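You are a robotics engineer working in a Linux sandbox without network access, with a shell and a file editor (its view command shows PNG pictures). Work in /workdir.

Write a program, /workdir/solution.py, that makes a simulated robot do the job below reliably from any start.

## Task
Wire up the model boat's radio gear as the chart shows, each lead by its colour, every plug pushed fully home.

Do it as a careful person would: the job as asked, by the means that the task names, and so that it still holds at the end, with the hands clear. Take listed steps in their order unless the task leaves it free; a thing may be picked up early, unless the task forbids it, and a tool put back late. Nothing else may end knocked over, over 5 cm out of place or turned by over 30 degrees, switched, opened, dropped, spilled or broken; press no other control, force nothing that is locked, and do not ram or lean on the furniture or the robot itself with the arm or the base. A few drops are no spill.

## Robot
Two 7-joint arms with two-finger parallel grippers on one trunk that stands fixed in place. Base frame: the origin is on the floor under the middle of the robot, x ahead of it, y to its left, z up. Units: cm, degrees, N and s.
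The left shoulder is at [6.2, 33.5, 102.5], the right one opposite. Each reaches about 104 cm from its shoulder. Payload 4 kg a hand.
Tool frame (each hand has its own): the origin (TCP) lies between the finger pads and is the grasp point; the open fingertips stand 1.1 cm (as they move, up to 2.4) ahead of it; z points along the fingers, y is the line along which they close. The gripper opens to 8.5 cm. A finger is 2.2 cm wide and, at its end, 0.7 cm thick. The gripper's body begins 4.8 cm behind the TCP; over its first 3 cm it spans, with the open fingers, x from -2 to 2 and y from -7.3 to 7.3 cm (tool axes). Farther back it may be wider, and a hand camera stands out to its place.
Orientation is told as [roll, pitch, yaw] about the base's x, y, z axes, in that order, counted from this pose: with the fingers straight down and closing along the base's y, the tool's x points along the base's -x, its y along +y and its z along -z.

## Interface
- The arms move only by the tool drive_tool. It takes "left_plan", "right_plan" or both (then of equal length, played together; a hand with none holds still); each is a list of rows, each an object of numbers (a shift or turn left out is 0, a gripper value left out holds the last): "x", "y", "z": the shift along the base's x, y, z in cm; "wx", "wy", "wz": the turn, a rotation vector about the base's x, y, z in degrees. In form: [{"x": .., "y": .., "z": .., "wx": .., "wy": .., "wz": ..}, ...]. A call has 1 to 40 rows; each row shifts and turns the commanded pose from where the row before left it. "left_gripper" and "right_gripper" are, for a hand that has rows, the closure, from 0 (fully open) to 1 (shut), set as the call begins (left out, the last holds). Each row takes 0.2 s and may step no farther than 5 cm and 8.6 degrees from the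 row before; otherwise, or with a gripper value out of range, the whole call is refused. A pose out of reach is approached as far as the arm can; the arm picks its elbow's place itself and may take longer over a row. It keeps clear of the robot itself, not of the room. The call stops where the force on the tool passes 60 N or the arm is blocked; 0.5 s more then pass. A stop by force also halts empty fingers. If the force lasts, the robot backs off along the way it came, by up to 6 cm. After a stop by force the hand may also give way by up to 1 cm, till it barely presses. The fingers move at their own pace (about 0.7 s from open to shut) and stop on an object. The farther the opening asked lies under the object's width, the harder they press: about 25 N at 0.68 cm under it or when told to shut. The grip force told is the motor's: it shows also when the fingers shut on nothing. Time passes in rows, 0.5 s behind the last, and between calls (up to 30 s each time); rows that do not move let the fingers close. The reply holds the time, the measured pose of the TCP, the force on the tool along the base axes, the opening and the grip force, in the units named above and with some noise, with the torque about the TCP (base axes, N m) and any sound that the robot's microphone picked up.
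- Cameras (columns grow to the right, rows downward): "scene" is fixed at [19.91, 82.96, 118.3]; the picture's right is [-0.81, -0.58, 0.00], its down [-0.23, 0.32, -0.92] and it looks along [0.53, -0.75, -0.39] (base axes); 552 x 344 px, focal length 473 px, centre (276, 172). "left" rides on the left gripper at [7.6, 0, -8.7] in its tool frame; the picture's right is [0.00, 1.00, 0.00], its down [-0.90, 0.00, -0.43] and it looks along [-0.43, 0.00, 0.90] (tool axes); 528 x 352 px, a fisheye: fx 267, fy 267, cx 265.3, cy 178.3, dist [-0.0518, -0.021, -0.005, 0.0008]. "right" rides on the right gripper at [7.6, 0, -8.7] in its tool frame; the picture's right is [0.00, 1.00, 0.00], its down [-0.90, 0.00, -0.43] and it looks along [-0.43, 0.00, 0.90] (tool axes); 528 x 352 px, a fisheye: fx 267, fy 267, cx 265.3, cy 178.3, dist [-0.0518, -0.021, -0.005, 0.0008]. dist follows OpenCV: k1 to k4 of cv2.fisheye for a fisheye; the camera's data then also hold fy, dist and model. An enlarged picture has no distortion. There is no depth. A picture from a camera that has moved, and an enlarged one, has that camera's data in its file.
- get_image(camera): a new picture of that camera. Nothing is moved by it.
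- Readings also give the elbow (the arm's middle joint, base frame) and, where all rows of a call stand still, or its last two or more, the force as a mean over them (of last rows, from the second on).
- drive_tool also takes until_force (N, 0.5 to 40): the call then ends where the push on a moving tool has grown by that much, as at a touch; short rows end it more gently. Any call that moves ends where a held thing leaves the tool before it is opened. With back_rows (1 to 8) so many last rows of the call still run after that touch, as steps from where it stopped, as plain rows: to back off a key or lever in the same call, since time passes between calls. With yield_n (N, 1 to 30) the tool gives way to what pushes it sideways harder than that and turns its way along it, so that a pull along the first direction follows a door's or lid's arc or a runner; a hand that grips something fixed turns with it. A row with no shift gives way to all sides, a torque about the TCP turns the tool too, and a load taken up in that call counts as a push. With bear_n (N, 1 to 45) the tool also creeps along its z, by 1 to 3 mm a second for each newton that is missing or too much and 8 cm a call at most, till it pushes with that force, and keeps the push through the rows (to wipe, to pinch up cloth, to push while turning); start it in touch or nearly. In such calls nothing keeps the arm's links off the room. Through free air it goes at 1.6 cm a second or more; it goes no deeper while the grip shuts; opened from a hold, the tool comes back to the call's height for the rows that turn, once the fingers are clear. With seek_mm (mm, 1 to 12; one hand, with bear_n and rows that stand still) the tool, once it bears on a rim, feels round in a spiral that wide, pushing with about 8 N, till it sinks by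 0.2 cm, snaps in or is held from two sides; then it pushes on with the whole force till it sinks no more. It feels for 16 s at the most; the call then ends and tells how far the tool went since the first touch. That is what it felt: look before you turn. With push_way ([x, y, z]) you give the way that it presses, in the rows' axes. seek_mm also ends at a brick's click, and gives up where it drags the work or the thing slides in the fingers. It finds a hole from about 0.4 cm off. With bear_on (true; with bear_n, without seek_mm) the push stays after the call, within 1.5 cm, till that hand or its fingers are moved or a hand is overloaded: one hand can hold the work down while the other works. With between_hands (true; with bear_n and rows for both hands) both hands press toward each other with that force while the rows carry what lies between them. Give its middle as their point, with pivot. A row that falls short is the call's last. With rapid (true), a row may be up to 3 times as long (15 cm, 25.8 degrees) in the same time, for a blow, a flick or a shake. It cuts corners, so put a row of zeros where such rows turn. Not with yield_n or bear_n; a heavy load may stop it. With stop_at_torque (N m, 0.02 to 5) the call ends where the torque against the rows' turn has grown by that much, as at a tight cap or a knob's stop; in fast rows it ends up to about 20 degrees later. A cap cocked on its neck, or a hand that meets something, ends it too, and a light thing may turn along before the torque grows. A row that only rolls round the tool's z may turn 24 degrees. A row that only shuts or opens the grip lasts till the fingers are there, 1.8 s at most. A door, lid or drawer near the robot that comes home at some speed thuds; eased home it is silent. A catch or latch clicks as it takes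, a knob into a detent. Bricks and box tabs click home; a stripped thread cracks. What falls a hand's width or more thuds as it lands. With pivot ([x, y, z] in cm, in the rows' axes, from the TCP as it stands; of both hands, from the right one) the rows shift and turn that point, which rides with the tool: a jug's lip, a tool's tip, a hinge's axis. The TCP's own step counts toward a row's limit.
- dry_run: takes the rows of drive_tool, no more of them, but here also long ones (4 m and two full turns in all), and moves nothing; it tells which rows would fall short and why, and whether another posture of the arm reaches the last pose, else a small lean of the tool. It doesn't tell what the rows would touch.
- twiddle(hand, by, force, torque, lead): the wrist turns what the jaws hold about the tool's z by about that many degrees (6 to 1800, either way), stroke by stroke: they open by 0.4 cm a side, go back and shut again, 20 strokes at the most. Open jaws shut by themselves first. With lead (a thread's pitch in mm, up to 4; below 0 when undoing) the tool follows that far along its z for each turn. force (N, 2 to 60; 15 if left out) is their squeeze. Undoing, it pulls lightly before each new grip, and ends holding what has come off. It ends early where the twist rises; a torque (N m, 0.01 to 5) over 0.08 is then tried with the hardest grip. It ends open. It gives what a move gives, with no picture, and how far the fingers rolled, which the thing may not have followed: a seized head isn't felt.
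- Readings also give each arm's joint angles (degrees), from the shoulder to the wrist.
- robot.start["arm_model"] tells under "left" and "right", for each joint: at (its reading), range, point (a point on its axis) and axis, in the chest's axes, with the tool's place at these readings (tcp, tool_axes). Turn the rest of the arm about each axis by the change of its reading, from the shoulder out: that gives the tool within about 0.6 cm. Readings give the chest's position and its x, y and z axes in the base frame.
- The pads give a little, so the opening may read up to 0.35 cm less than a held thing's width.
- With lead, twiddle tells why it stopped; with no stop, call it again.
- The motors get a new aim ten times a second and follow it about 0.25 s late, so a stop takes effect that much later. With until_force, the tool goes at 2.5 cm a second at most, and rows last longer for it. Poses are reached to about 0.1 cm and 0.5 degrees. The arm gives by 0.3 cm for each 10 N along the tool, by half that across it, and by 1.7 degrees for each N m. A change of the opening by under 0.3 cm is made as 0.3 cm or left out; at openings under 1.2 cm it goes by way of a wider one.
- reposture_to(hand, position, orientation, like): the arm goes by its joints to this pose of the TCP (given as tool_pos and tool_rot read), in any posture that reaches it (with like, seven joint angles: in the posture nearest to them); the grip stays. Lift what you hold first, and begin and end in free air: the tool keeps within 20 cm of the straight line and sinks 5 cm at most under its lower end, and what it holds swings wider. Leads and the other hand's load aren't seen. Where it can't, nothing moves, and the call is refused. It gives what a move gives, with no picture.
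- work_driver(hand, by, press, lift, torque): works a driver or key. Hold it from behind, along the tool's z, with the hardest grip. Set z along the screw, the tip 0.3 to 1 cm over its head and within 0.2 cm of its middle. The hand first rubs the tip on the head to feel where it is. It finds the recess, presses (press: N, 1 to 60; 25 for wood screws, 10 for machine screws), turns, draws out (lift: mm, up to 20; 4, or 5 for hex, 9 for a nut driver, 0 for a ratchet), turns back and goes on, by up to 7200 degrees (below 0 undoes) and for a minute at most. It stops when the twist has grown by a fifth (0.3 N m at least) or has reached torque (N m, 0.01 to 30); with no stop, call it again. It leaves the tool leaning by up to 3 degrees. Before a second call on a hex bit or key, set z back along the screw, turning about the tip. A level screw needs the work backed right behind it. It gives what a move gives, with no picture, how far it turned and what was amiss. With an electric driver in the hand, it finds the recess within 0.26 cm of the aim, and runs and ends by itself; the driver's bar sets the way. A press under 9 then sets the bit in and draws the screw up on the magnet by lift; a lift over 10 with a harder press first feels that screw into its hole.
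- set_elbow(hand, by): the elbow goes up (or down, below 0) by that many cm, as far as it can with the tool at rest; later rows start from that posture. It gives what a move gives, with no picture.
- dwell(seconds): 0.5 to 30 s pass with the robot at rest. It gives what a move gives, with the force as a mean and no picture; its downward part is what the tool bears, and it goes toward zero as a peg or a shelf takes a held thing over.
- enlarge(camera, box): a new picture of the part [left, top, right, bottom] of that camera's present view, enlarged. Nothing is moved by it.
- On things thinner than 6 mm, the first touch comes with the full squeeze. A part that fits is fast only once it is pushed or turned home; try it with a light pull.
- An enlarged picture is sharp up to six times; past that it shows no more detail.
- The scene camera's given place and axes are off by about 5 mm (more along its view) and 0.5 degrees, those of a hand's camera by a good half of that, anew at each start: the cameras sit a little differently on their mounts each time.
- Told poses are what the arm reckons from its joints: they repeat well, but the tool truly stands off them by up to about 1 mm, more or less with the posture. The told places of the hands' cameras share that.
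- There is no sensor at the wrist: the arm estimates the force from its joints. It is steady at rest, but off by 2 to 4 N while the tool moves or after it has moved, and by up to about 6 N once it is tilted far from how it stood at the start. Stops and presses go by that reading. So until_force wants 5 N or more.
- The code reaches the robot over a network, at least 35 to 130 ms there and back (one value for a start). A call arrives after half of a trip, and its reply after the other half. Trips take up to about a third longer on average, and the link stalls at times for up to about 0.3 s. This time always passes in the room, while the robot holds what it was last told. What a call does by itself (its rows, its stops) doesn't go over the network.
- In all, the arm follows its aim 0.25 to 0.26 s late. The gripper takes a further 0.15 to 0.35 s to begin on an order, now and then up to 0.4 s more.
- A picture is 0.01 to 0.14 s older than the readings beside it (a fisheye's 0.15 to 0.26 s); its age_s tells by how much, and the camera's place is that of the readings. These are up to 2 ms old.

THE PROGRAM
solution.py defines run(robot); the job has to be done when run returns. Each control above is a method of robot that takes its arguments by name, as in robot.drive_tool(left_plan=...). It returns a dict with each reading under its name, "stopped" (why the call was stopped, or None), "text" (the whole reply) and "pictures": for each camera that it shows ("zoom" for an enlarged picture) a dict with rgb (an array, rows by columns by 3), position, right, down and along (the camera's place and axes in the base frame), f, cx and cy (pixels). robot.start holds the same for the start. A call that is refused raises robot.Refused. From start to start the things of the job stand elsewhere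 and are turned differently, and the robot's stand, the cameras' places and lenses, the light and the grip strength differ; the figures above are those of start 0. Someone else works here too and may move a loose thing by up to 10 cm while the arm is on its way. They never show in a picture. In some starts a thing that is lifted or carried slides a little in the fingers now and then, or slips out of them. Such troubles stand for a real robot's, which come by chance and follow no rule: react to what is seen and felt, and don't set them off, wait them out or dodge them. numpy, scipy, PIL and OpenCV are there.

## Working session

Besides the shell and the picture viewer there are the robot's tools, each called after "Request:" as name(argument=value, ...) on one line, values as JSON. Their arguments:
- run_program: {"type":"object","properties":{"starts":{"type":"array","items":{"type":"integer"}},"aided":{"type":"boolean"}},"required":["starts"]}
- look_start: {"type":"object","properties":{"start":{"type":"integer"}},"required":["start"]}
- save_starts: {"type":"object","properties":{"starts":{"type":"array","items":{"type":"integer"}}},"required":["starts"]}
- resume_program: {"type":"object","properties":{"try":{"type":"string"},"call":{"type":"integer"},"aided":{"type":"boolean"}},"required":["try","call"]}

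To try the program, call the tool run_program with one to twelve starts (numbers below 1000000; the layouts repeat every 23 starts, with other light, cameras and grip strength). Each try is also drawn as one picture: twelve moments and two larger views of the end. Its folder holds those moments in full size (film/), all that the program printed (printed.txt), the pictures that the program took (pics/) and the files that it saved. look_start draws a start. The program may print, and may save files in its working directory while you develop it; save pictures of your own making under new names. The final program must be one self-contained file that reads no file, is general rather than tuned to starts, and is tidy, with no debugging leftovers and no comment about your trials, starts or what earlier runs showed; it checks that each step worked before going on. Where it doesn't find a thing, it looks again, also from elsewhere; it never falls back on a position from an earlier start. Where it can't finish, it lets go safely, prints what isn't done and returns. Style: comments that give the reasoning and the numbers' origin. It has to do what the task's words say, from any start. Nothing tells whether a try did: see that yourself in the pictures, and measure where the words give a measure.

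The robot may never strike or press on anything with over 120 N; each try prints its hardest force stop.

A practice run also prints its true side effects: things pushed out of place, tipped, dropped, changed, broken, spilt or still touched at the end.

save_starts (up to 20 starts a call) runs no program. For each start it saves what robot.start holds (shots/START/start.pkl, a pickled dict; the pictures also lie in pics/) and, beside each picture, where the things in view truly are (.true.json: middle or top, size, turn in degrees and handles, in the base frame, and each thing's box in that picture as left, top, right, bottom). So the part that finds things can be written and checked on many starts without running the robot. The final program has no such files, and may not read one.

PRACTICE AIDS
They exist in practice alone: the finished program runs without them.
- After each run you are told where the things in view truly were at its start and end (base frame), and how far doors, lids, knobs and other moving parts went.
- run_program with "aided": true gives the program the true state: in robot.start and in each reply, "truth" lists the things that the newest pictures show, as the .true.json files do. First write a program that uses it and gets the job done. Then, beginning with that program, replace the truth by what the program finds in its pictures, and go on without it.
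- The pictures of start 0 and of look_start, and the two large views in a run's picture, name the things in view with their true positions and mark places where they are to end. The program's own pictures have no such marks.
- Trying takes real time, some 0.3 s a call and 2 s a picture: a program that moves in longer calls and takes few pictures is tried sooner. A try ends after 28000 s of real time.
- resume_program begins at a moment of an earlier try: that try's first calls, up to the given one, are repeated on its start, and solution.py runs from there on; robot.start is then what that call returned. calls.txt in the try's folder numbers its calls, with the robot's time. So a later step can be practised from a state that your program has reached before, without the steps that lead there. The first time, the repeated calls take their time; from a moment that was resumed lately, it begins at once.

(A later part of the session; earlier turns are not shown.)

```bash
cd /workdir && sed -n 1,350p src/f_job.py
```

```text
# ---------------------------------------------------------------- the job

# A way to take a plug to a socket.  `crossed`: share of cord under the fingertips; `too_far`: it has to be brought
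# nearer first; `in_danger`: its mate, if that would roll against the board.
Option = namedtuple("Option", "cost crossed hand plug hold socket too_far in_danger")


class Job:
    def __init__(self, robot):
        self.arms = Arms(robot)
        self.board = self.planner = None
        self.hand = None     # the hand that is out over the table; the other waits at its side
        self.filled = set()  # sockets with their plug in
        self.last_seen = {}  # colour: where its loose plugs were
        self.views = []      # of the latest look
        self.height_errors = {hand: [] for hand in HANDS}
        self.tried = Counter()  # (colour, way of going about it): how often, since that lead last got further
        self.chance = np.random.default_rng(0)  # so that a second attempt differs from the first

    def missing(self, colour):
        return [s for s in CHART[colour] if s not in self.filled]

    def attempt(self, step, *arguments):
        """Try a step and pass on its result.  After a setback, let go and get clear."""
        try:
            return step(*arguments)
        except Setback as setback:
            print("setback:", setback)
            note("SETBACK", setback)  #DBG
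            with suppress(Setback):
                self.recover()

    def wire(self):
        """Lead by lead, since half a lead lies in the others' way; then see that all are still in."""
        for _ in range(3):
            if self.planner is None:
                self.attempt(self.get_bearings)
        if self.planner is None:
            return
        order = self.attempt(self.survey) or list(CHART)
        note("ORDER", order)  #DBG
        for lap in range(LAPS):
            for colour in order:
                for _ in range(ATTEMPTS):
                    if not self.missing(colour) or self.arms.reading["clock"] > PATIENCE:
                        break
                    later = self.attempt(self.work_on, colour, lap == 0)
                    if "pop" in self.arms.heard:
                        note("POP")  #DBG
                        self.attempt(self.mend, colour)
                    if later:
                        break
            if len(self.filled) == len(SOCKETS):
                self.filled -= self.attempt(self.open_holes, self.filled) or set()
            if len(self.filled) == len(SOCKETS):
                return

    # ------------------------------------------------------------ looking

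    def get_bearings(self):
        """Find the board, and calibrate both hand cameras on its sockets."""
        arms = self.arms
        arms.move({h: [(np.array([52.0, 26.0 * SIDE[h], 104.0]), arms.yaw[h], 0.0)] for h in HANDS}, gap=8.5)
        for hand in HANDS:
            arms.settle_posture(hand)
        board = find_board([View(arms.call("get_image", camera="scene")["pictures"]["scene"])] + [arms.picture(h) for h in HANDS])
        if board is None:
            raise Setback("the board is not in sight")
        # Turning the hand tells the camera's sideways errors from the board's place; leaning it, the others.
        shots, turn = [], {h: np.sign(arms.yaw[h]) for h in HANDS}
        for yaw, lean, y in ((150, 0, 24), (90, 0, 22), (30, 0, 20), (-70, -8, 20), (-70, 38, 16), (0, 30, 16), (40, 35, 20)):
            arms.move({h: [looking_at(board.to_base([0, y * SIDE[h], 4]), 24, yaw * turn[h], lean)] for h in HANDS})
            shots += [(h, arms.picture(h, WIDE_BOX)) for h in HANDS]
        self.board, arms.mounts, counts = calibrate(shots, board)
        note("views", counts)  #DBG
        if min(counts.values()) < 3:
            raise Setback("the sockets do not show well enough")
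        arms.move({h: [looking_at(self.board.to_base([17, 30 * SIDE[h], 0]), 36, 0, 26)] for h in HANDS})
        arms.gains = {h: table_gain(arms.picture(h, WIDE_BOX), self.board) for h in HANDS}
        self.planner = Planner(arms, self.board, self.filled)
        keep("cal", dict(board=self.board.pose, mounts=arms.mounts, gains=arms.gains))  #DBG

    def bring_out(self, hand):
        if hand != self.hand:
            self.park([h for h in HANDS if h != hand])
            self.hand = hand

    def park(self, hands):
        """Take these hands to their own sides, high up and out of each other's way."""
        arms = self.arms
        places = {h: (np.array([50.0, 52.0 * SIDE[h], self.board.table + 30]), 0.0, 10.0) for h in hands}
        for _ in range(3):
            away = [h for h in hands if not arms.is_at(h, places[h])]
            if not away:
                return
            arms.move({h: [raised(arms.pose(h), max(0.0, self.board.table + 24 - arms.tcp(h)[2])), places[h]] for h in away})
            for hand in away:
                if not arms.is_at(hand, places[hand]):
                    arms.settle_posture(hand, anyway=True)
        raise Setback("a hand does not get out of the way")

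    def hand_for(self, spot):
        """Bring out a hand that can look at `spot`."""
        if self.hand is None or spot[1] * SIDE[self.hand] < -6:
            self.bring_out("left" if spot[1] > 0 else "right")
        return self.hand

    def picture_from(self, spot, half, offset, height):
        """A picture of `spot` from this high over it, shifted by `offset` (outward, leftward)."""
        arms, hand = self.arms, self.hand_for(spot)
        yaw = 0.6 * arms.outward(hand, spot)
        eye = spot + offset[0] * heading(yaw) + offset[1] * heading(yaw + 90) + height * UP
        arms.move({hand: [looking_at(eye, 0.0, yaw, 20.0)]}, gap=8.5)
        arms.settle_posture(hand)
        return arms.picture_of(hand, spot, half)

    def look(self, spot, half):
        """The loose plugs within `half` of `spot`, from three views some 35 degrees apart."""
        board = self.board
        spot = np.r_[spot[:2], board.table + 1.0]
        self.views = [self.picture_from(spot, half, offset, 26.0 + 0.4 * half) for offset in ((-10, 0), (2, 9), (2, -9))]
        # An arm's small errors of angle make all that it sees up to 0.4 cm too high or too low.  Plugs that lie flat tell by how much.
        errors = self.height_errors[self.hand]
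        error = np.median(errors or [0.0])
        for view in self.views:
            view.at = view.at - error * UP
        plugs = []
        for colour in CHART:
            loose = len(self.missing(colour))
            found = [p for p in (find_plugs(colour, self.views, board, spot, half) if loose else [])
                     if all(np.linalg.norm(p.at - board.socket(s) - BARREL_HALF * UP) > 1.5 for s in self.filled)]
            if found: note("  ", colour, *[f"{p.score:.2f}{(p.pose - [0, 0, board.table, 0, 0]).round(1)}" for p in found[:3]])  #DBG
            found = [p for p in found if believable(p, self.views, board)][:loose]
            if len(found) == loose > 0 or (found and colour not in self.last_seen):
                self.last_seen[colour] = np.mean([p.at for p in found], axis=0)
            plugs += found
        heights = [p.at[2] + error - board.table - BARREL_RADIUS for p in plugs if p.score > PLUG_SURE and abs(p.pitch) < 4]
        errors += [h for h in heights if abs(h) < 0.6]
        self.planner.loose = [settle(p, board, np.median(errors or [0.0]) - error) for p in plugs]
        keep("look", dict(hand=self.hand, spot=spot, half=half, error=error))  #DBG
        return self.planner.loose

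    def survey(self):
        """Look along the table behind the board.

        Returns the colours, those first that lie nearest to a socket of theirs: they are plugged
        without being dragged across others, and make room for the rest.
        """
        for y in (28.0, 2.0, -22.0):
            self.look(self.board.to_base([15.0, y, 0.0]), 19.0)

        def way(colour):
            seen = self.last_seen.get(colour)
            return np.inf if seen is None else min(abs(self.board.to_board(seen)[1] - SOCKETS[s][0]) for s in CHART[colour])

        return sorted(CHART, key=way)

    def cords(self, spot, half, heights, but=None):
        """Where cords run in the latest views, as a tree of places (x, y)."""
        return cKDTree(np.concatenate([cord_points(c, self.views, spot, half, heights) for c in CHART if c != but]))

    def study(self, colour, spot):
        """The loose plugs of a colour at `spot`, from views that have them near the middle."""
        for _ in range(2):
            plugs = [p for p in self.look(spot, 11.0) if p.colour == colour]
            central = [p for p in plugs if np.linalg.norm((p.at - spot)[:2]) < 7.0]
            if central or not plugs:
                return central
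            spot = plugs[0].at
        return []

    def search(self, colour):
        """The loose plugs of a colour: looked for where they were, then wherever else they may have got to."""
        board, anchor = self.board, self.anchor(colour)
        plugs = self.study(colour, self.last_seen[colour]) if colour in self.last_seen else []
        middle = np.mean([SOCKETS[s][0] for s in CHART[colour]]) if anchor is None else board.to_board(anchor)[1]
        spots = [(14, 0), (13, 20), (13, -20)]
        if anchor is None:
            spots += [(14, 42), (14, -42), (14, 64), (14, -64), (0, 0), (0, 24), (0, -24)]
        for x, y in spots:
            if not plugs and abs(middle + y) < 58:
                rough = [p.at for p in self.look(board.to_base([x, np.clip(middle + y, -46, 46), 0]), 19.0) if p.colour == colour]
                plugs = rough and self.study(colour, np.mean(rough, axis=0) if np.ptp(rough, axis=0).max() < 9 else rough[0])
        return plugs

    def anchor(self, colour):
        """The tail of this lead's plug that is already in, or None."""
        return next((self.board.socket(s) + (BARREL_HALF + RELIEF_END) * UP for s in CHART[colour] if s in self.filled), None)

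    # ------------------------------------------------------------ one plug

    def work_on(self, colour, may_wait):
        """Take one step with this lead.  Returns True if it had better wait till the others are out of its way.

        Of the ways that are open, the plainest is taken; each time that one is tried it counts for less.
        """
        plugs, empty = self.search(colour), self.missing(colour)
        full = [s for s in CHART[colour] if s in self.filled]
        options = [option for plug in plugs for option in self.ways_to_take(plug)]
        tidy = [option for option in options if option.crossed < 0.2]
        if not tidy and not full and may_wait:
            note("WAIT", colour)  #DBG
            return True
        ways = {}  # name: drawback, step
        if options:
            ways["take"] = 0.0 if tidy else 2.2, lambda: self.connect(min(tidy or options, key=lambda option: option.cost))
        if plugs:
            ways["fetch"] = 1.1, lambda: self.fetch(plugs[self.tried[colour, "fetch"] % len(plugs)])
        if full:
            ways["lay out"] = 1.6, lambda: self.lay_out(full[0])
        if not plugs:  # a plug that does not lie about may stand in its socket
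            for socket in set(empty) - self.open_holes(empty):
                ways[socket] = 1.0, lambda socket=socket: self.replug(socket)
        if not ways:
            raise Setback(f"no {colour} plug is to be seen")
        name = min(ways, key=lambda name: ways[name][0] + self.tried[colour, name] * (1.0 if name == "take" else 1.5))
        self.tried[colour, name] += 1
        ways[name][1]()
        return False

    def ways_to_take(self, plug):
        """With which hand and hold this plug can be taken to which socket, and what speaks against each."""
        arms, planner, board = self.arms, self.planner, self.board
        crossed = clutter(plug, self.cords(plug.at, 3.5, plug.at[2] + np.arange(-0.45, 2.1, 0.4)))
        mate = next((p for p in planner.loose if p.colour == plug.colour and p is not plug), None)
        for hand in HANDS:
            cost, hold = planner.best_hold(hand, plug)
            note("  option", hand, plug.pose, hold and (hold.tilt, hold.at), round(cost, 1), "clutter", round(crossed, 2))  #DBG
            for socket in self.missing(plug.colour) if hold else ():
                across = abs(board.socket(socket)[1] - arms.shoulder[hand][1])
                too_far = across > WIDEST_REACH or hold.tilt < LEAST_TILT
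                rolls = mate is not None and not planner.stays_clear(mate, socket)
                # The nearer socket first: the other plug is then dragged least.
                total = (cost + 60 * crossed + 0.1 * across + 30 * (across > WIDEST_REACH) + 6 * rolls
                         + 0.4 * np.linalg.norm(plug.at - board.socket(socket)) + 4 * self.tried[plug.colour, "take"] * self.chance.random())
                yield Option(total, crossed, hand, plug, hold, socket, too_far, mate if rolls else None)

    def connect(self, option):
        """Take a plug to its socket, unless it or its mate has to be put in a better place first."""
        _, _, hand, plug, hold, socket, too_far, in_danger = option
        colour = plug.colour
        if too_far:
            return self.shift(hand, plug, hold, lambda place: True)
        if in_danger and self.tried[colour, "make way"] < 2:
            self.tried[colour, "make way"] += 1
            holds = {h: self.planner.best_hold(h, in_danger, {-15: 0, -12: 1, -20: 2}) for h in HANDS}
            helper = min(HANDS, key=lambda h: holds[h][0] + 3 * (h != hand) + 0.2 * abs(in_danger.at[1] - self.arms.shoulder[h][1]))
            if holds[helper][1] is not None:
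                self.tried[colour, "take"] -= 1
                return self.shift(helper, in_danger, holds[helper][1], lambda place: self.planner.stays_clear(place, socket, 1.8))
        note("CONNECT", colour, socket, hand, plug.pose, hold.tilt, truth_of(colour))  #DBG
        self.bring_out(hand)
        others = [p.at for p in self.planner.loose if p.colour == colour and p is not plug]
        with self.putting_back(plug, hold):
            self.deliver(colour, self.pick_up(plug, hold), socket)
        self.tried = Counter({key: count for key, count in self.tried.items() if key[0] != colour})
        for at in others:  # the stiff cord has drawn it toward the board
            self.last_seen[colour] = at - 2.5 * self.board.axes[:, 0]

    def deliver(self, colour, hold, socket, upright=False):
        """Bring the held plug upright, unless it is already, and plug it in."""
        planner, board, hand = self.planner, self.board, self.hand
        anchor, y = self.anchor(colour), SOCKETS[socket][0]
        if anchor is not None:  # turn it toward the other end, where the cord has most slack
            y += 0.3 * (board.to_board(anchor)[1] - y)
        start, turning = self.arms.pose(hand), board.to_base([9.0, y, CARRY_HEIGHT])
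        self.carry(colour, raised(start, 2.0), (np.r_[(0.8 * start[0] + 0.2 * turning)[:2], turning[2]], *start[1:]))
        # A cord that lies across the socket stays behind if the plug comes down to one side of it.
        sides = [0.0, -2.5, 3.0, -3.5]
        for _ in range(8):
            if not sides or not hold.is_firm() or not LEAST_TILT - 8 < hold.tilt < MOST_TILT:
                break
            if hold.tilt < GOOD_TILT:
                tip, yaw, lean = planner.wall(hand, colour, hold, y)
                note("  wall", board.to_board(tip), round(yaw), lean)  #DBG
                high = hold.on_tip(colour, np.r_[(tip + 1.2 * heading(yaw))[:2], board.table + CARRY_HEIGHT - 2.5], yaw, lean)
                self.swing(hold, turning, high, upright)
                hold = self.swivel(colour, hold, tip, yaw, lean)
                self.carry(colour, high)
            else:
                yaw = planner.socket_yaw(hand, socket, hold)
                over = board.to_base([max(sides[0], 2.0), SOCKETS[socket][0], CARRY_HEIGHT + abs(sides[0])])
                self.swing(hold, turning, hold.pose(over, yaw, UPRIGHT), upright)
                hold = self.check_hold(colour, hold)
                if hold.is_firm() and GOOD_TILT <= hold.tilt < MOST_TILT:
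                    hold, hole = self.feel_module(colour, hold, socket, yaw, sides.pop(0))
                    if (hole is not None or len(sides) < 2) and self.plug_in(colour, hold, board.socket(socket) if hole is None else hole, yaw):
                        self.filled.add(socket)
                        self.let_go()
                        return self.rise()
                    self.carry(colour, raised(self.arms.pose(hand), 4.0))
            upright = True
        raise Setback(f"the {colour} plug does not go into {socket}")

    def holding(self):
        return abs(self.arms.gap(self.hand) - 2 * BARREL_RADIUS) < 0.2

    def carry(self, colour, *poses, step=2.0, **options):
        self.arms.go(self.hand, *poses, step=step, **options)
        if not self.holding():
            raise Setback(f"the {colour} plug slipped out")

    def lower(self, pose, beyond, start=0.4):
        """Go straight down to `pose` or a little beyond, till something is touched; returns how far above it that was."""
        arms, hand = self.arms, self.hand
        path = [raised(pose, min(start, arms.tcp(hand)[2] - pose[0][2])), raised(pose, -beyond)]
        if arms.move({hand: path}, step=0.25, until_force=TOUCH):
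            arms.step(hand, [0.05 * UP])
        return arms.tcp(hand)[2] - pose[0][2]

    def hover(self, pose, **options):
        """Come down from above to 3.5 cm short of a grasp."""
        arms, ahead = self.arms, drawn_back(pose, 3.5)
        high = max(2.0, self.board.table + CARRY_HEIGHT + 4 - ahead[0][2])
        arms.go(self.hand, raised(ahead, high + 3), raised(ahead, high - 5 * (high > 7)), **options)
        arms.go(self.hand, ahead, step=0.5, until_force=BUMP)

    def pick_up(self, plug, hold):
        """Grasp a plug that lies about and lift it; returns how it lies in the fingers."""
        arms, planner, hand = self.arms, self.planner, self.hand
        beside = Hold(hold.at * [1, 0, 1] + [0, np.clip(hold.at[1], -0.45, 0.45), 0], hold.tilt)
        self.hover(planner.grasp(hand, plug, beside), gap=APPROACH_GAP)
        # One view does not tell the height, so that is kept.
        seen = fit_plug(plug, [arms.picture(hand, CLOSE_BOX)], [0.4, 0.4, 0.0, 6.0, 0.0])
        note("  close", round(seen.score, 2), seen.pose - plug.pose)  #DBG
        if seen.score < PLUG_SEEN:
            raise Setback(f"the {plug.colour} plug is not where it was")
        pose = planner.grasp(hand, seen, beside)
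        arms.go(hand, drawn_back(pose, 1.8), step=0.5, until_force=BUMP)
        beyond = 0.3 * (hold.pivot[2] > FINGERTIP - DEEPEST + 0.01)  # feel for the table, if it is that near
        above = self.lower(pose, beyond)
        if abs(hold.at[1]) > 0.5 and above < 1.5:
            pose = planner.grasp(hand, seen, hold)
            arms.move({hand: [raised(pose, max(above, 0.0) + 0.05)]}, step=0.25, until_force=BUMP)
            above = self.lower(pose, beyond)
        note("  touch", round(above, 2))  #DBG
        if above > 0.4:
            raise Setback("something is in the fingers' way")
        arms.grip(hand, 0.0)
        if not self.holding():
            raise Setback("the fingers did not close on the barrel")
        # Up to 1 mm is the error of the table's height; more is something under a fingertip.
        hold = Hold.of(Plug(plug.colour, seen.pose + [0, 0, np.clip(above, -0.1, 0.1), 0, 0]), arms.pose(hand))
        planner.loose = [p for p in planner.loose if np.linalg.norm(p.at - plug.at) > 1.0]
        self.carry(plug.colour, raised(arms.pose(hand), 3.0), step=0.5, until_force=BUMP)
        return self.check_hold(plug.colour, hold)

    def check_hold(self, colour, hold):
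```

```bash
cd /workdir && sed -n 351,700p src/f_job.py
```

```text
        """See how the plug lies in the fingers."""
        arms, hand, shots = self.arms, self.hand, []
        while True:
            if not self.holding():
                raise Setback(f"the {colour} plug slipped out")
            shots.append((arms.pose(hand), arms.picture(hand, HAND_BOX)))
            seen, score = find_hold(colour, hold, shots, 30)
            note("  hold", round(score, 2), hold.at, round(hold.tilt, 1), "=>", seen.at, round(seen.tilt, 1), truth_hold(colour, shots[-1][0]))  #DBG
            keep("hold", dict(colour=colour, hand=hand, at=hold.at, tilt=hold.tilt, pose=shots[-1][0]))  #DBG
            if len(shots) == 3 or (score > HOLD_SEEN and abs(seen.tilt - hold.tilt) < 8 and abs(seen.ahead - hold.ahead) < 0.35):
                return seen if score > HOLD_SEEN else hold
            # An edge behind the plug, such as the aerial's, can mislead.  It shifts when the hand does.
            sideways = 0.8 * arms.axes(hand)[:, 1] * (arms.tcp(hand)[2] > self.board.table + 10)
            arms.step(hand, [(sideways + UP) / 2] * 2 + [()] * 2)

    def swing(self, hold, turning, pose, leaning):
        """Swing the hand forward at `turning`, unless it is already leaning, and go on to `pose`.

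        The wrist goes through its stretched position on the way.  It does so without flipping
        if the hand swings in the arm's own plane, with the elbow up.
        """
        arms, hand = self.arms, self.hand
        outward = arms.outward(hand, turning)
        for _ in range(3):
            if not leaning:
                arms.go(hand, hold.pose(turning, outward, 8 + hold.tilt), step=2.0)
                arms.settle_posture(hand)
                arms.call("set_elbow", hand=hand, by=30)
            if arms.pose(hand)[2] < 55:
                arms.move({hand: [hold.pose(turning - 2 * heading(outward), outward, 60 + hold.tilt)]}, step=2.0)
            arms.move({hand: [pose]}, step=2.0)
            if arms.is_at(hand, pose) and abs(arms.pose(hand)[2] - pose[2]) < 3 and abs(arms.joints(hand)[4]) < 145:
                return
            note("  flipped", arms.joints(hand))  #DBG
            leaning = False
        raise Setback(f"the {hand} wrist does not come round")

    def swivel(self, colour, hold, tip, yaw, lean):
        """Set the pin against a module's back and push on till the plug has turned in the pads to a good tilt."""
        arms, hand, board, ahead = self.arms, self.hand, self.board, heading(yaw)
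        self.carry(colour, *[hold.on_tip(colour, tip + off * ahead, yaw, lean) for off in (1.2, 0.5)], step=0.5, until_force=BUMP)
        aim, rest = hold.swivelled(BEST_TILT), arms.force(hand)

        def still_to_go():
            return board.to_board(aim.tip(colour, arms.pose(hand)))[0] - MODULE_X[1] - 0.12  # less the tip's own radius

        # It takes about 15 N, under which the hand rises by itself as much as the plug stands up.
        pushed = 0.0
        while still_to_go() > 0.06 and pushed < 5 and np.linalg.norm(arms.force(hand) - rest) < 34 and self.holding():
            push = np.clip(0.8 * still_to_go() + 0.08, 0.15, 0.7)
            arms.step(hand, [-push / 3 * ahead] * 3)
            pushed += push
        note("  swivel", round(pushed, 2), round(still_to_go(), 2), arms.force(hand) - rest)  #DBG
        arms.step(hand, [0.6 * ahead + 0.15 * UP] * 4 + [()])
        return self.check_hold(colour, aim)

    def feel_module(self, colour, hold, socket, yaw, side):
        """Set the pin down just behind the socket.  Returns the true hold, and the hole (None if it is covered).

        The touch tells how far along the camera's line of sight the pin is.  Pin and hole
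        are then measured in one picture and on one level, so the camera's own errors drop out.
        """
        arms, hand, lean, ahead = self.arms, self.hand, UPRIGHT - hold.tilt, heading(yaw)
        top = self.board.socket(socket)
        spot = top + 0.85 * ahead - RING_HEIGHT * UP
        self.carry(colour, hold.on_tip(colour, spot + side * ahead + 4.5 * UP, yaw, lean))
        self.carry(colour, *[hold.on_tip(colour, spot + off * ahead + 0.8 * UP, yaw, lean) for off in (side, 0.0)], step=0.5, until_force=BUMP)
        self.lower(hold.on_tip(colour, spot, yaw, lean), 0.8, start=0.8)
        view = arms.picture(hand, HAND_BOX)
        seen, score = find_hold(colour, hold, [(arms.pose(hand), view)], 9)
        note("  hold", round(score, 2), hold.at, round(hold.tilt, 1), "=>", seen.at, round(seen.tilt, 1), truth_hold(colour, arms.pose(hand)))  #DBG
        hold, hole = seen if score > HOLD_SEEN else hold, find_hole(view, top, HOLE_RADIUS[colour in POWER_LEADS], 0.45)
        low = hold.tip(colour, arms.pose(hand))[2] - spot[2]
        hold = hold.lowered(np.clip(low, -0.6, 0.6), arms.pose(hand))
        note("  hole", None if hole is None else hole - top, "low", round(low, 2), hold.at, "F", arms.force(hand))  #DBG
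        arms.step(hand, [0.25 * UP] * 2)
        return hold, hole

    def plug_in(self, colour, hold, hole, yaw):
        """Put the pin into the hole and push till it snaps.  If it does not, take it out again."""
        arms, hand, lean = self.arms, self.hand, UPRIGHT - hold.tilt
        aim = hold.on_tip(colour, hole, yaw, lean)
        self.carry(colour, raised(aim, 0.45), step=0.5)
        arms.heard.discard("snap")
        rest = arms.force(hand)
        self.lower(aim, PIN_LENGTH[colour in POWER_LEADS], start=0.25)
        off = hold.tip(colour, arms.pose(hand)) - hole
        note("  first", off, truth_hold(colour, arms.pose(hand)))  #DBG
        if off[2] > -0.22:  # on the rim
            arms.step(hand, [()] * 3, bear_n=9, seek_mm=3, push_way=[0, 0, -1])
            off = hold.tip(colour, arms.pose(hand)) - hole
            note("  seek", off, round(arms.pose(hand)[2] + hold.tilt, 1), arms.heard, truth_hold(colour, arms.pose(hand)))  #DBG
        # A plug that is pushed sideways or stands 3 degrees askew jams: give way, and lean it to either side.
        for pitch in (UPRIGHT, UPRIGHT + 3, UPRIGHT - 2):
            if "snap" not in arms.heard and off[2] < -0.22:
                pose = arms.pose(hand)
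                aside = 0.025 * (arms.force(hand) - rest) * [1, 1, 0] * (pitch != UPRIGHT)
                turn = np.clip(pitch - hold.tilt - pose[2], -6, 6) * arms.axes(hand)[:, 1]
                arms.step(hand, [np.r_[aside, turn] / 3] * 3 + [()] * 3, bear_n=PUSH, push_way=list(unit(straight_push(pose))),
                          pivot=list(hold.tip(colour, pose) - pose[0]))
                note("  push", arms.heard, hold.tip(colour, arms.pose(hand)) - hole, round(arms.pose(hand)[2] + hold.tilt, 1), truth_hold(colour, arms.pose(hand)))  #DBG
        unload = -GIVE * max(0.0, arms.force(hand)[2] - rest[2] - 3) * straight_push(arms.pose(hand))
        arms.step(hand, [unload / 2] * 2)
        home = "snap" in arms.heard
        if not home:
            self.pull_out()
        return home

    def pull_out(self):
        """Draw the held plug out of its socket; returns whether it had been latched."""
        heard, self.arms.heard = self.arms.heard, set()
        self.arms.step(self.hand, [0.4 * UP] * 6)
        popped, self.arms.heard = "pop" in self.arms.heard, heard
        return popped

    def let_go(self):
        """Open the fingers round an upright plug and draw them away from it."""
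        arms, hand = self.arms, self.hand
        arms.grip(hand, APPROACH_GAP)
        arms.step(hand, [0.15 * UP - 0.6 * heading(arms.pose(hand)[1])] * 6)

    # ------------------------------------------------------------ plugs that have come loose

    def open_holes(self, sockets):
        """Those of these sockets whose hole shows from two sides.  (From one, a plug's tail can look like a hole.)"""
        left, found = sorted(sockets, key=lambda s: -SIDE[self.hand] * SOCKETS[s][0]), set()
        while left:
            group = [s for s in left if abs(SOCKETS[s][0] - SOCKETS[left[0]][0]) < 17]
            left, shown = left[len(group):], Counter()
            middle = self.board.to_base([0.0, (SOCKETS[group[0]][0] + SOCKETS[group[-1]][0]) / 2, 4.0])
            for views_left, offset in ((2, (2, 0)), (1, (-6, 7)), (0, (-6, -7))):
                view = self.picture_from(middle, 11.0, offset, 26.0)
                shown.update(s for s in group if find_hole(view, self.board.socket(s), HOLE_RADIUS[LEAD_OF[s] in POWER_LEADS], 0.2) is not None)
                if all(shown[s] >= 2 or shown[s] + views_left < 2 for s in group):
                    break
            note("  shown", dict(shown))  #DBG
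            found |= {s for s in group if shown[s] >= 2}
        note("INSPECT", found)  #DBG
        return found

    def mend(self, colour):
        """A plug was heard to unlatch during work on this lead: find out which."""
        self.arms.heard.discard("pop")
        empty = self.open_holes(self.filled)
        self.filled -= empty
        if not empty:  # it still stands in its socket
            middle = np.mean([SOCKETS[s][0] for s in CHART[colour]])
            for socket in sorted(self.filled, key=lambda s: (LEAD_OF[s] != colour, abs(SOCKETS[s][0] - middle)))[:4]:
                if not self.replug(socket):
                    break

    def unplug(self, socket):
        """Take out the plug that stands in this socket; returns its hold, and whether it had been latched."""
        arms, board, top = self.arms, self.board, self.board.socket(socket)
        self.bring_out("left" if top[1] > 0 else "right")
        hand, hold = self.hand, self.planner.hold(self.behind(socket), BEST_TILT)
        pose = hold.pose(top + (BARREL_HALF + 0.25) * UP, self.planner.socket_yaw(hand, socket, hold), 90.0)
        self.swing(hold, board.to_base([6.0, SOCKETS[socket][0], CARRY_HEIGHT + 8]), raised(drawn_back(pose, 3.0), 9.0), False)
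        arms.go(hand, drawn_back(pose, 3.0), pose, gap=APPROACH_GAP, step=0.5, until_force=BUMP)
        arms.grip(hand, 0.0)
        if not self.holding():
            raise Setback(f"the fingers did not close on a plug in {socket}")
        self.filled.discard(socket)
        return hold, self.pull_out()

    def behind(self, socket):
        """A plug for this socket, lying on the table behind it."""
        return Plug(LEAD_OF[socket], [*self.board.to_base([CLEAR_BEHIND, SOCKETS[socket][0], BARREL_RADIUS]), 0.0, 0.0])

    def replug(self, socket):
        """Take the plug that stands in this socket out and put it in afresh; returns whether it had been latched."""
        note("REPLUG", socket)  #DBG
        hold, latched = self.unplug(socket)
        with self.putting_back(self.behind(socket), Hold(hold.at, 0.0)):
            self.deliver(LEAD_OF[socket], hold, socket, upright=True)
        return latched

    # ------------------------------------------------------------ plugs that lie badly

    def lay_out(self, socket):
        """Get a lead's loose end into the open, wherever it is, by the end that is in this socket.

        That is taken out and lifted till the lead hangs free.  The hand then comes down and away
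        along the board, which lays the loose plug flat, and plugs its own end in again.
        """
        arms, board, colour, y = self.arms, self.board, LEAD_OF[socket], SOCKETS[socket][0]
        laid = self.free_place(self.behind(socket), lambda place: abs(board.to_board(place.at)[1] - y) > 10)
        beside = board.to_board(laid.at)[1]
        end = board.to_base([10.0, beside - 24 * np.sign(beside - y), CARRY_HEIGHT])
        way = unit((laid.at - end) * [1, 1, 0])
        note("LAYOUT", socket, laid.pose)  #DBG
        hold, _ = self.unplug(socket)
        self.last_seen[colour] = laid.at
        with self.putting_back(self.behind(socket), Hold(hold.at, 0.0)):
            self.carry(colour, raised(arms.pose(self.hand), 4.0))
            self.rise()
            places = [laid.at - HANG_OUT * way + HANG_HEIGHT * UP, laid.at - (HANG_OUT + 2) * way + (HANG_HEIGHT - 9) * UP, end]
            for at in places:
                self.carry(colour, hold.pose(at, bearing(way), 15 + hold.tilt), step=0.5, until_force=BUMP)
                arms.call("get_image", camera="scene"); note("  hang", truth_of(colour))  #DBG
            self.deliver(colour, self.check_hold(colour, hold), socket)

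    def lay_down(self, laid, hold):
        """Carry the held plug to where it is to lie, lower it till it or a fingertip touches, and let go."""
        arms, pose = self.arms, self.planner.grasp(self.hand, laid, hold)
        at = arms.tcp(self.hand)
        if np.linalg.norm(at - pose[0]) < 12 and self.board.to_board(at)[0] > BOARD_BACK + 1:
            arms.go(self.hand, raised(pose, 3.0), step=0.5, until_force=BUMP)  # low, so that its mate stays where it is
        else:
            self.hover(pose)
        self.lower(pose, 0.5, start=1.5)
        arms.grip(self.hand, APPROACH_GAP)
        self.last_seen[laid.colour] = np.mean([laid.at] + [p.at for p in self.planner.loose if p.colour == laid.colour][:1], axis=0)
        self.rise()

    def free_place(self, plug, fits, look=True):
        """Choose a place for this plug on the table behind the board, from a new look or the latest."""
        board, anchor = self.board, self.anchor(plug.colour)
        middle = board.to_base([15.0, board.to_board(plug.at if anchor is None else (plug.at + anchor) / 2)[1], 0.0])
        if look:
            self.look(middle, 19.0)
        cords = self.cords(middle, 19.0, board.table + np.arange(0.2, 4.0, 0.6), plug.colour)
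        return self.planner.open_place(plug, anchor, cords, fits)

    def can_lay(self, hand, plug, hold, laid):
        pose = self.planner.grasp(hand, laid, hold)
        return self.planner.reaches(hand, pose) and self.planner.room(pose, plug) > 0.4

    @contextmanager
    def putting_back(self, plug, hold):
        """After a setback, lay down the plug if it is still held: in the open if there is a place, else as `plug`."""
        try:
            yield
        except Setback as setback:
            note("  trouble:", setback)  #DBG
            if self.holding():
                self.rise()
                laid = plug
                with suppress(Setback):
                    laid = self.free_place(plug, lambda place: self.can_lay(self.hand, plug, hold, place), look=False)
                self.lay_down(laid, hold)
            raise

    def shift(self, hand, plug, hold, wanted):
        """Take a plug as best it can be taken, and lay it down in a better place."""
        laid = self.free_place(plug, lambda place: wanted(place) and self.can_lay(hand, plug, hold, place))
        note("SHIFT", plug.colour, hand, plug.pose, hold.tilt, "to", laid.pose)  #DBG
        self.bring_out(hand)
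        with self.putting_back(plug, hold):
            self.lay_down(laid, self.pick_up(plug, hold))

    def fetch(self, plug):
        """Bring a plug that the fingers cannot get at into the open by its cord.

        Held much more than 5 cm behind it, a plug whose mate is in does not follow, but rolls back.
        """
        arms, planner, board = self.arms, self.planner, self.board
        path = trace_cord(plug, self.views, board, 12.0 if self.anchor(plug.colour) is None else 5.5)
        note("FETCH", plug.colour, plug.pose, len(path))  #DBG
        options = []
        for k in range(2, len(path) - 1):
            if abs(path[k + 1, 2] - path[k - 1, 2]) > 1.5 * TRACE_STEP:  # too steep to be taken from above
                continue
            at = np.r_[path[k, :2], max(path[k, 2], board.floor(path[k] + 0.3 * UP) + 0.15)]
            others = self.cords(at, 3.0, at[2] + np.arange(-1.0, 3.0, 0.5), plug.colour)
            for hand in HANDS:
                for turn in (0, 180):
                    piece = Plug(plug.colour, [*at, bearing(path[k + 1] - path[k - 1]) + turn, 0.0])
                    cost, hold = planner.best_hold(hand, piece, {0: 0, -10: 1, 10: 1, -20: 3, 20: 3}, (0.0, -0.7, 0.7), 1.6)
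                    if hold is not None and hold.at[2] < FINGERTIP - 0.08:
                        cost += 0.6 * k + 40 * clutter(piece, others, True) + 5 * max(hold.at[2], 2.0) + 0.1 * abs(at[1] - arms.shoulder[hand][1])
                        options.append((cost + 0.03 * abs(wrap(piece.yaw - arms.outward(hand, at))) + 3 * self.chance.random(), hand, piece, hold, turn))
        if not options:
            raise Setback(f"the {plug.colour} plug cannot be reached")
        _, hand, piece, hold, turn = min(options, key=lambda option: option[0])
        span, start = np.linalg.norm(plug.at - piece.at), planner.grasp(hand, piece, hold)

        def end_for(laid):
            yaw = start[1] + wrap(laid.yaw + turn - start[1])
            return Hold(hold.at, 0.0).pose(laid.at - span * laid.pin + (0.5 + 0.2 * span) * UP, yaw, 0.0)

        def fits(laid):
            end = end_for(laid)
            return (abs(end[1] - arms.outward(hand, end[0])) < YAW_RANGE and arms.stretch(hand, end) < ARM_LENGTH + 3
                    and planner.room(end, plug) > 0.5)

        laid = self.free_place(plug, fits)
        note("  pinch", hand, piece.pose, hold.tilt, hold.at, "to", laid.pose)  #DBG
        self.bring_out(hand)
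        self.hover(start, gap=APPROACH_GAP)
        arms.picture(hand, CLOSE_BOX)  #DBG
        self.lower(start, 0.2)
        arms.grip(hand, 0.0)
        if not 0.1 < arms.gap(hand) < 0.7:
            raise Setback("the fingers did not close on the cord")
        # A plug that is on or before the board has to be lifted over the modules.
        behind = board.to_board(plug.at)[0] > BOARD_BACK
        end, height = end_for(laid), max(start[0][2] + 2, board.table + (5.0 + 0.4 * span if behind else 11.0 + 0.6 * span))
        self.last_seen[plug.colour] = laid.at
        arms.go(hand, raised(start, height - start[0][2]), raised(end, height - end[0][2]), end, step=0.5, until_force=BUMP)
        arms.grip(hand, APPROACH_GAP)
        self.rise()

    def rise(self):
        """From anywhere low, up into free air with the fingers down."""
        arms, hand = self.arms, self.hand
        at, yaw, lean = arms.pose(hand)
        high = np.r_[at[:2], max(at[2], self.board.table + 22)]
        outward = arms.outward(hand, at)
        if lean < 56:
            arms.move({hand: [drawn_back((at, yaw, lean), 3.0), (high, yaw, lean), (high, yaw, min(lean, 12.0))]})
        else:
            arms.move({hand: [(at + 3 * UP - heading(yaw), yaw, lean - 10), (at + 8 * UP + heading(outward), outward, 55.0),
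                              (high + 4 * heading(outward), outward, 12.0)]}, step=2.0)
        if arms.tcp(hand)[2] > self.board.table + 18 and arms.pose(hand)[2] < 30:
            arms.settle_posture(hand)

    def recover(self):
        """After a setback: let go, and get clear."""
        if self.hand is not None and self.arms.tcp(self.hand)[2] < self.board.table + 21:
            self.arms.grip(self.hand, APPROACH_GAP)
            self.rise()


def straight_push(pose):
    """The way to drive an upright plug so that it is pushed straight down.

    Under the load the hand swings up about the wrist and the arm, which carries the fingers forward.
    """
    return -UP - 0.7 * np.tan(np.radians(90 - pose[2])) * heading(pose[1])


def settle(plug, board, error):
    """A plug seen too high by `error`.  If it then seems to lie on what is under it, it does so exactly."""
    height = plug.at[2] - error
    tilt = np.radians(abs(plug.pitch) if abs(plug.pitch) > 5 else 0.0)
    length = BARREL_HALF + PIN_LENGTH[plug.colour in POWER_LEADS]
    rest = board.floor(plug.at + 0.5 * UP) + max(BARREL_RADIUS * np.cos(tilt) + BARREL_HALF * np.sin(tilt), length * np.sin(tilt))
    pose = [*plug.at[:2], rest if height < rest + 0.25 else height, plug.yaw, plug.pitch if tilt else 0.0]
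    return Plug(plug.colour, pose, plug.score)
```

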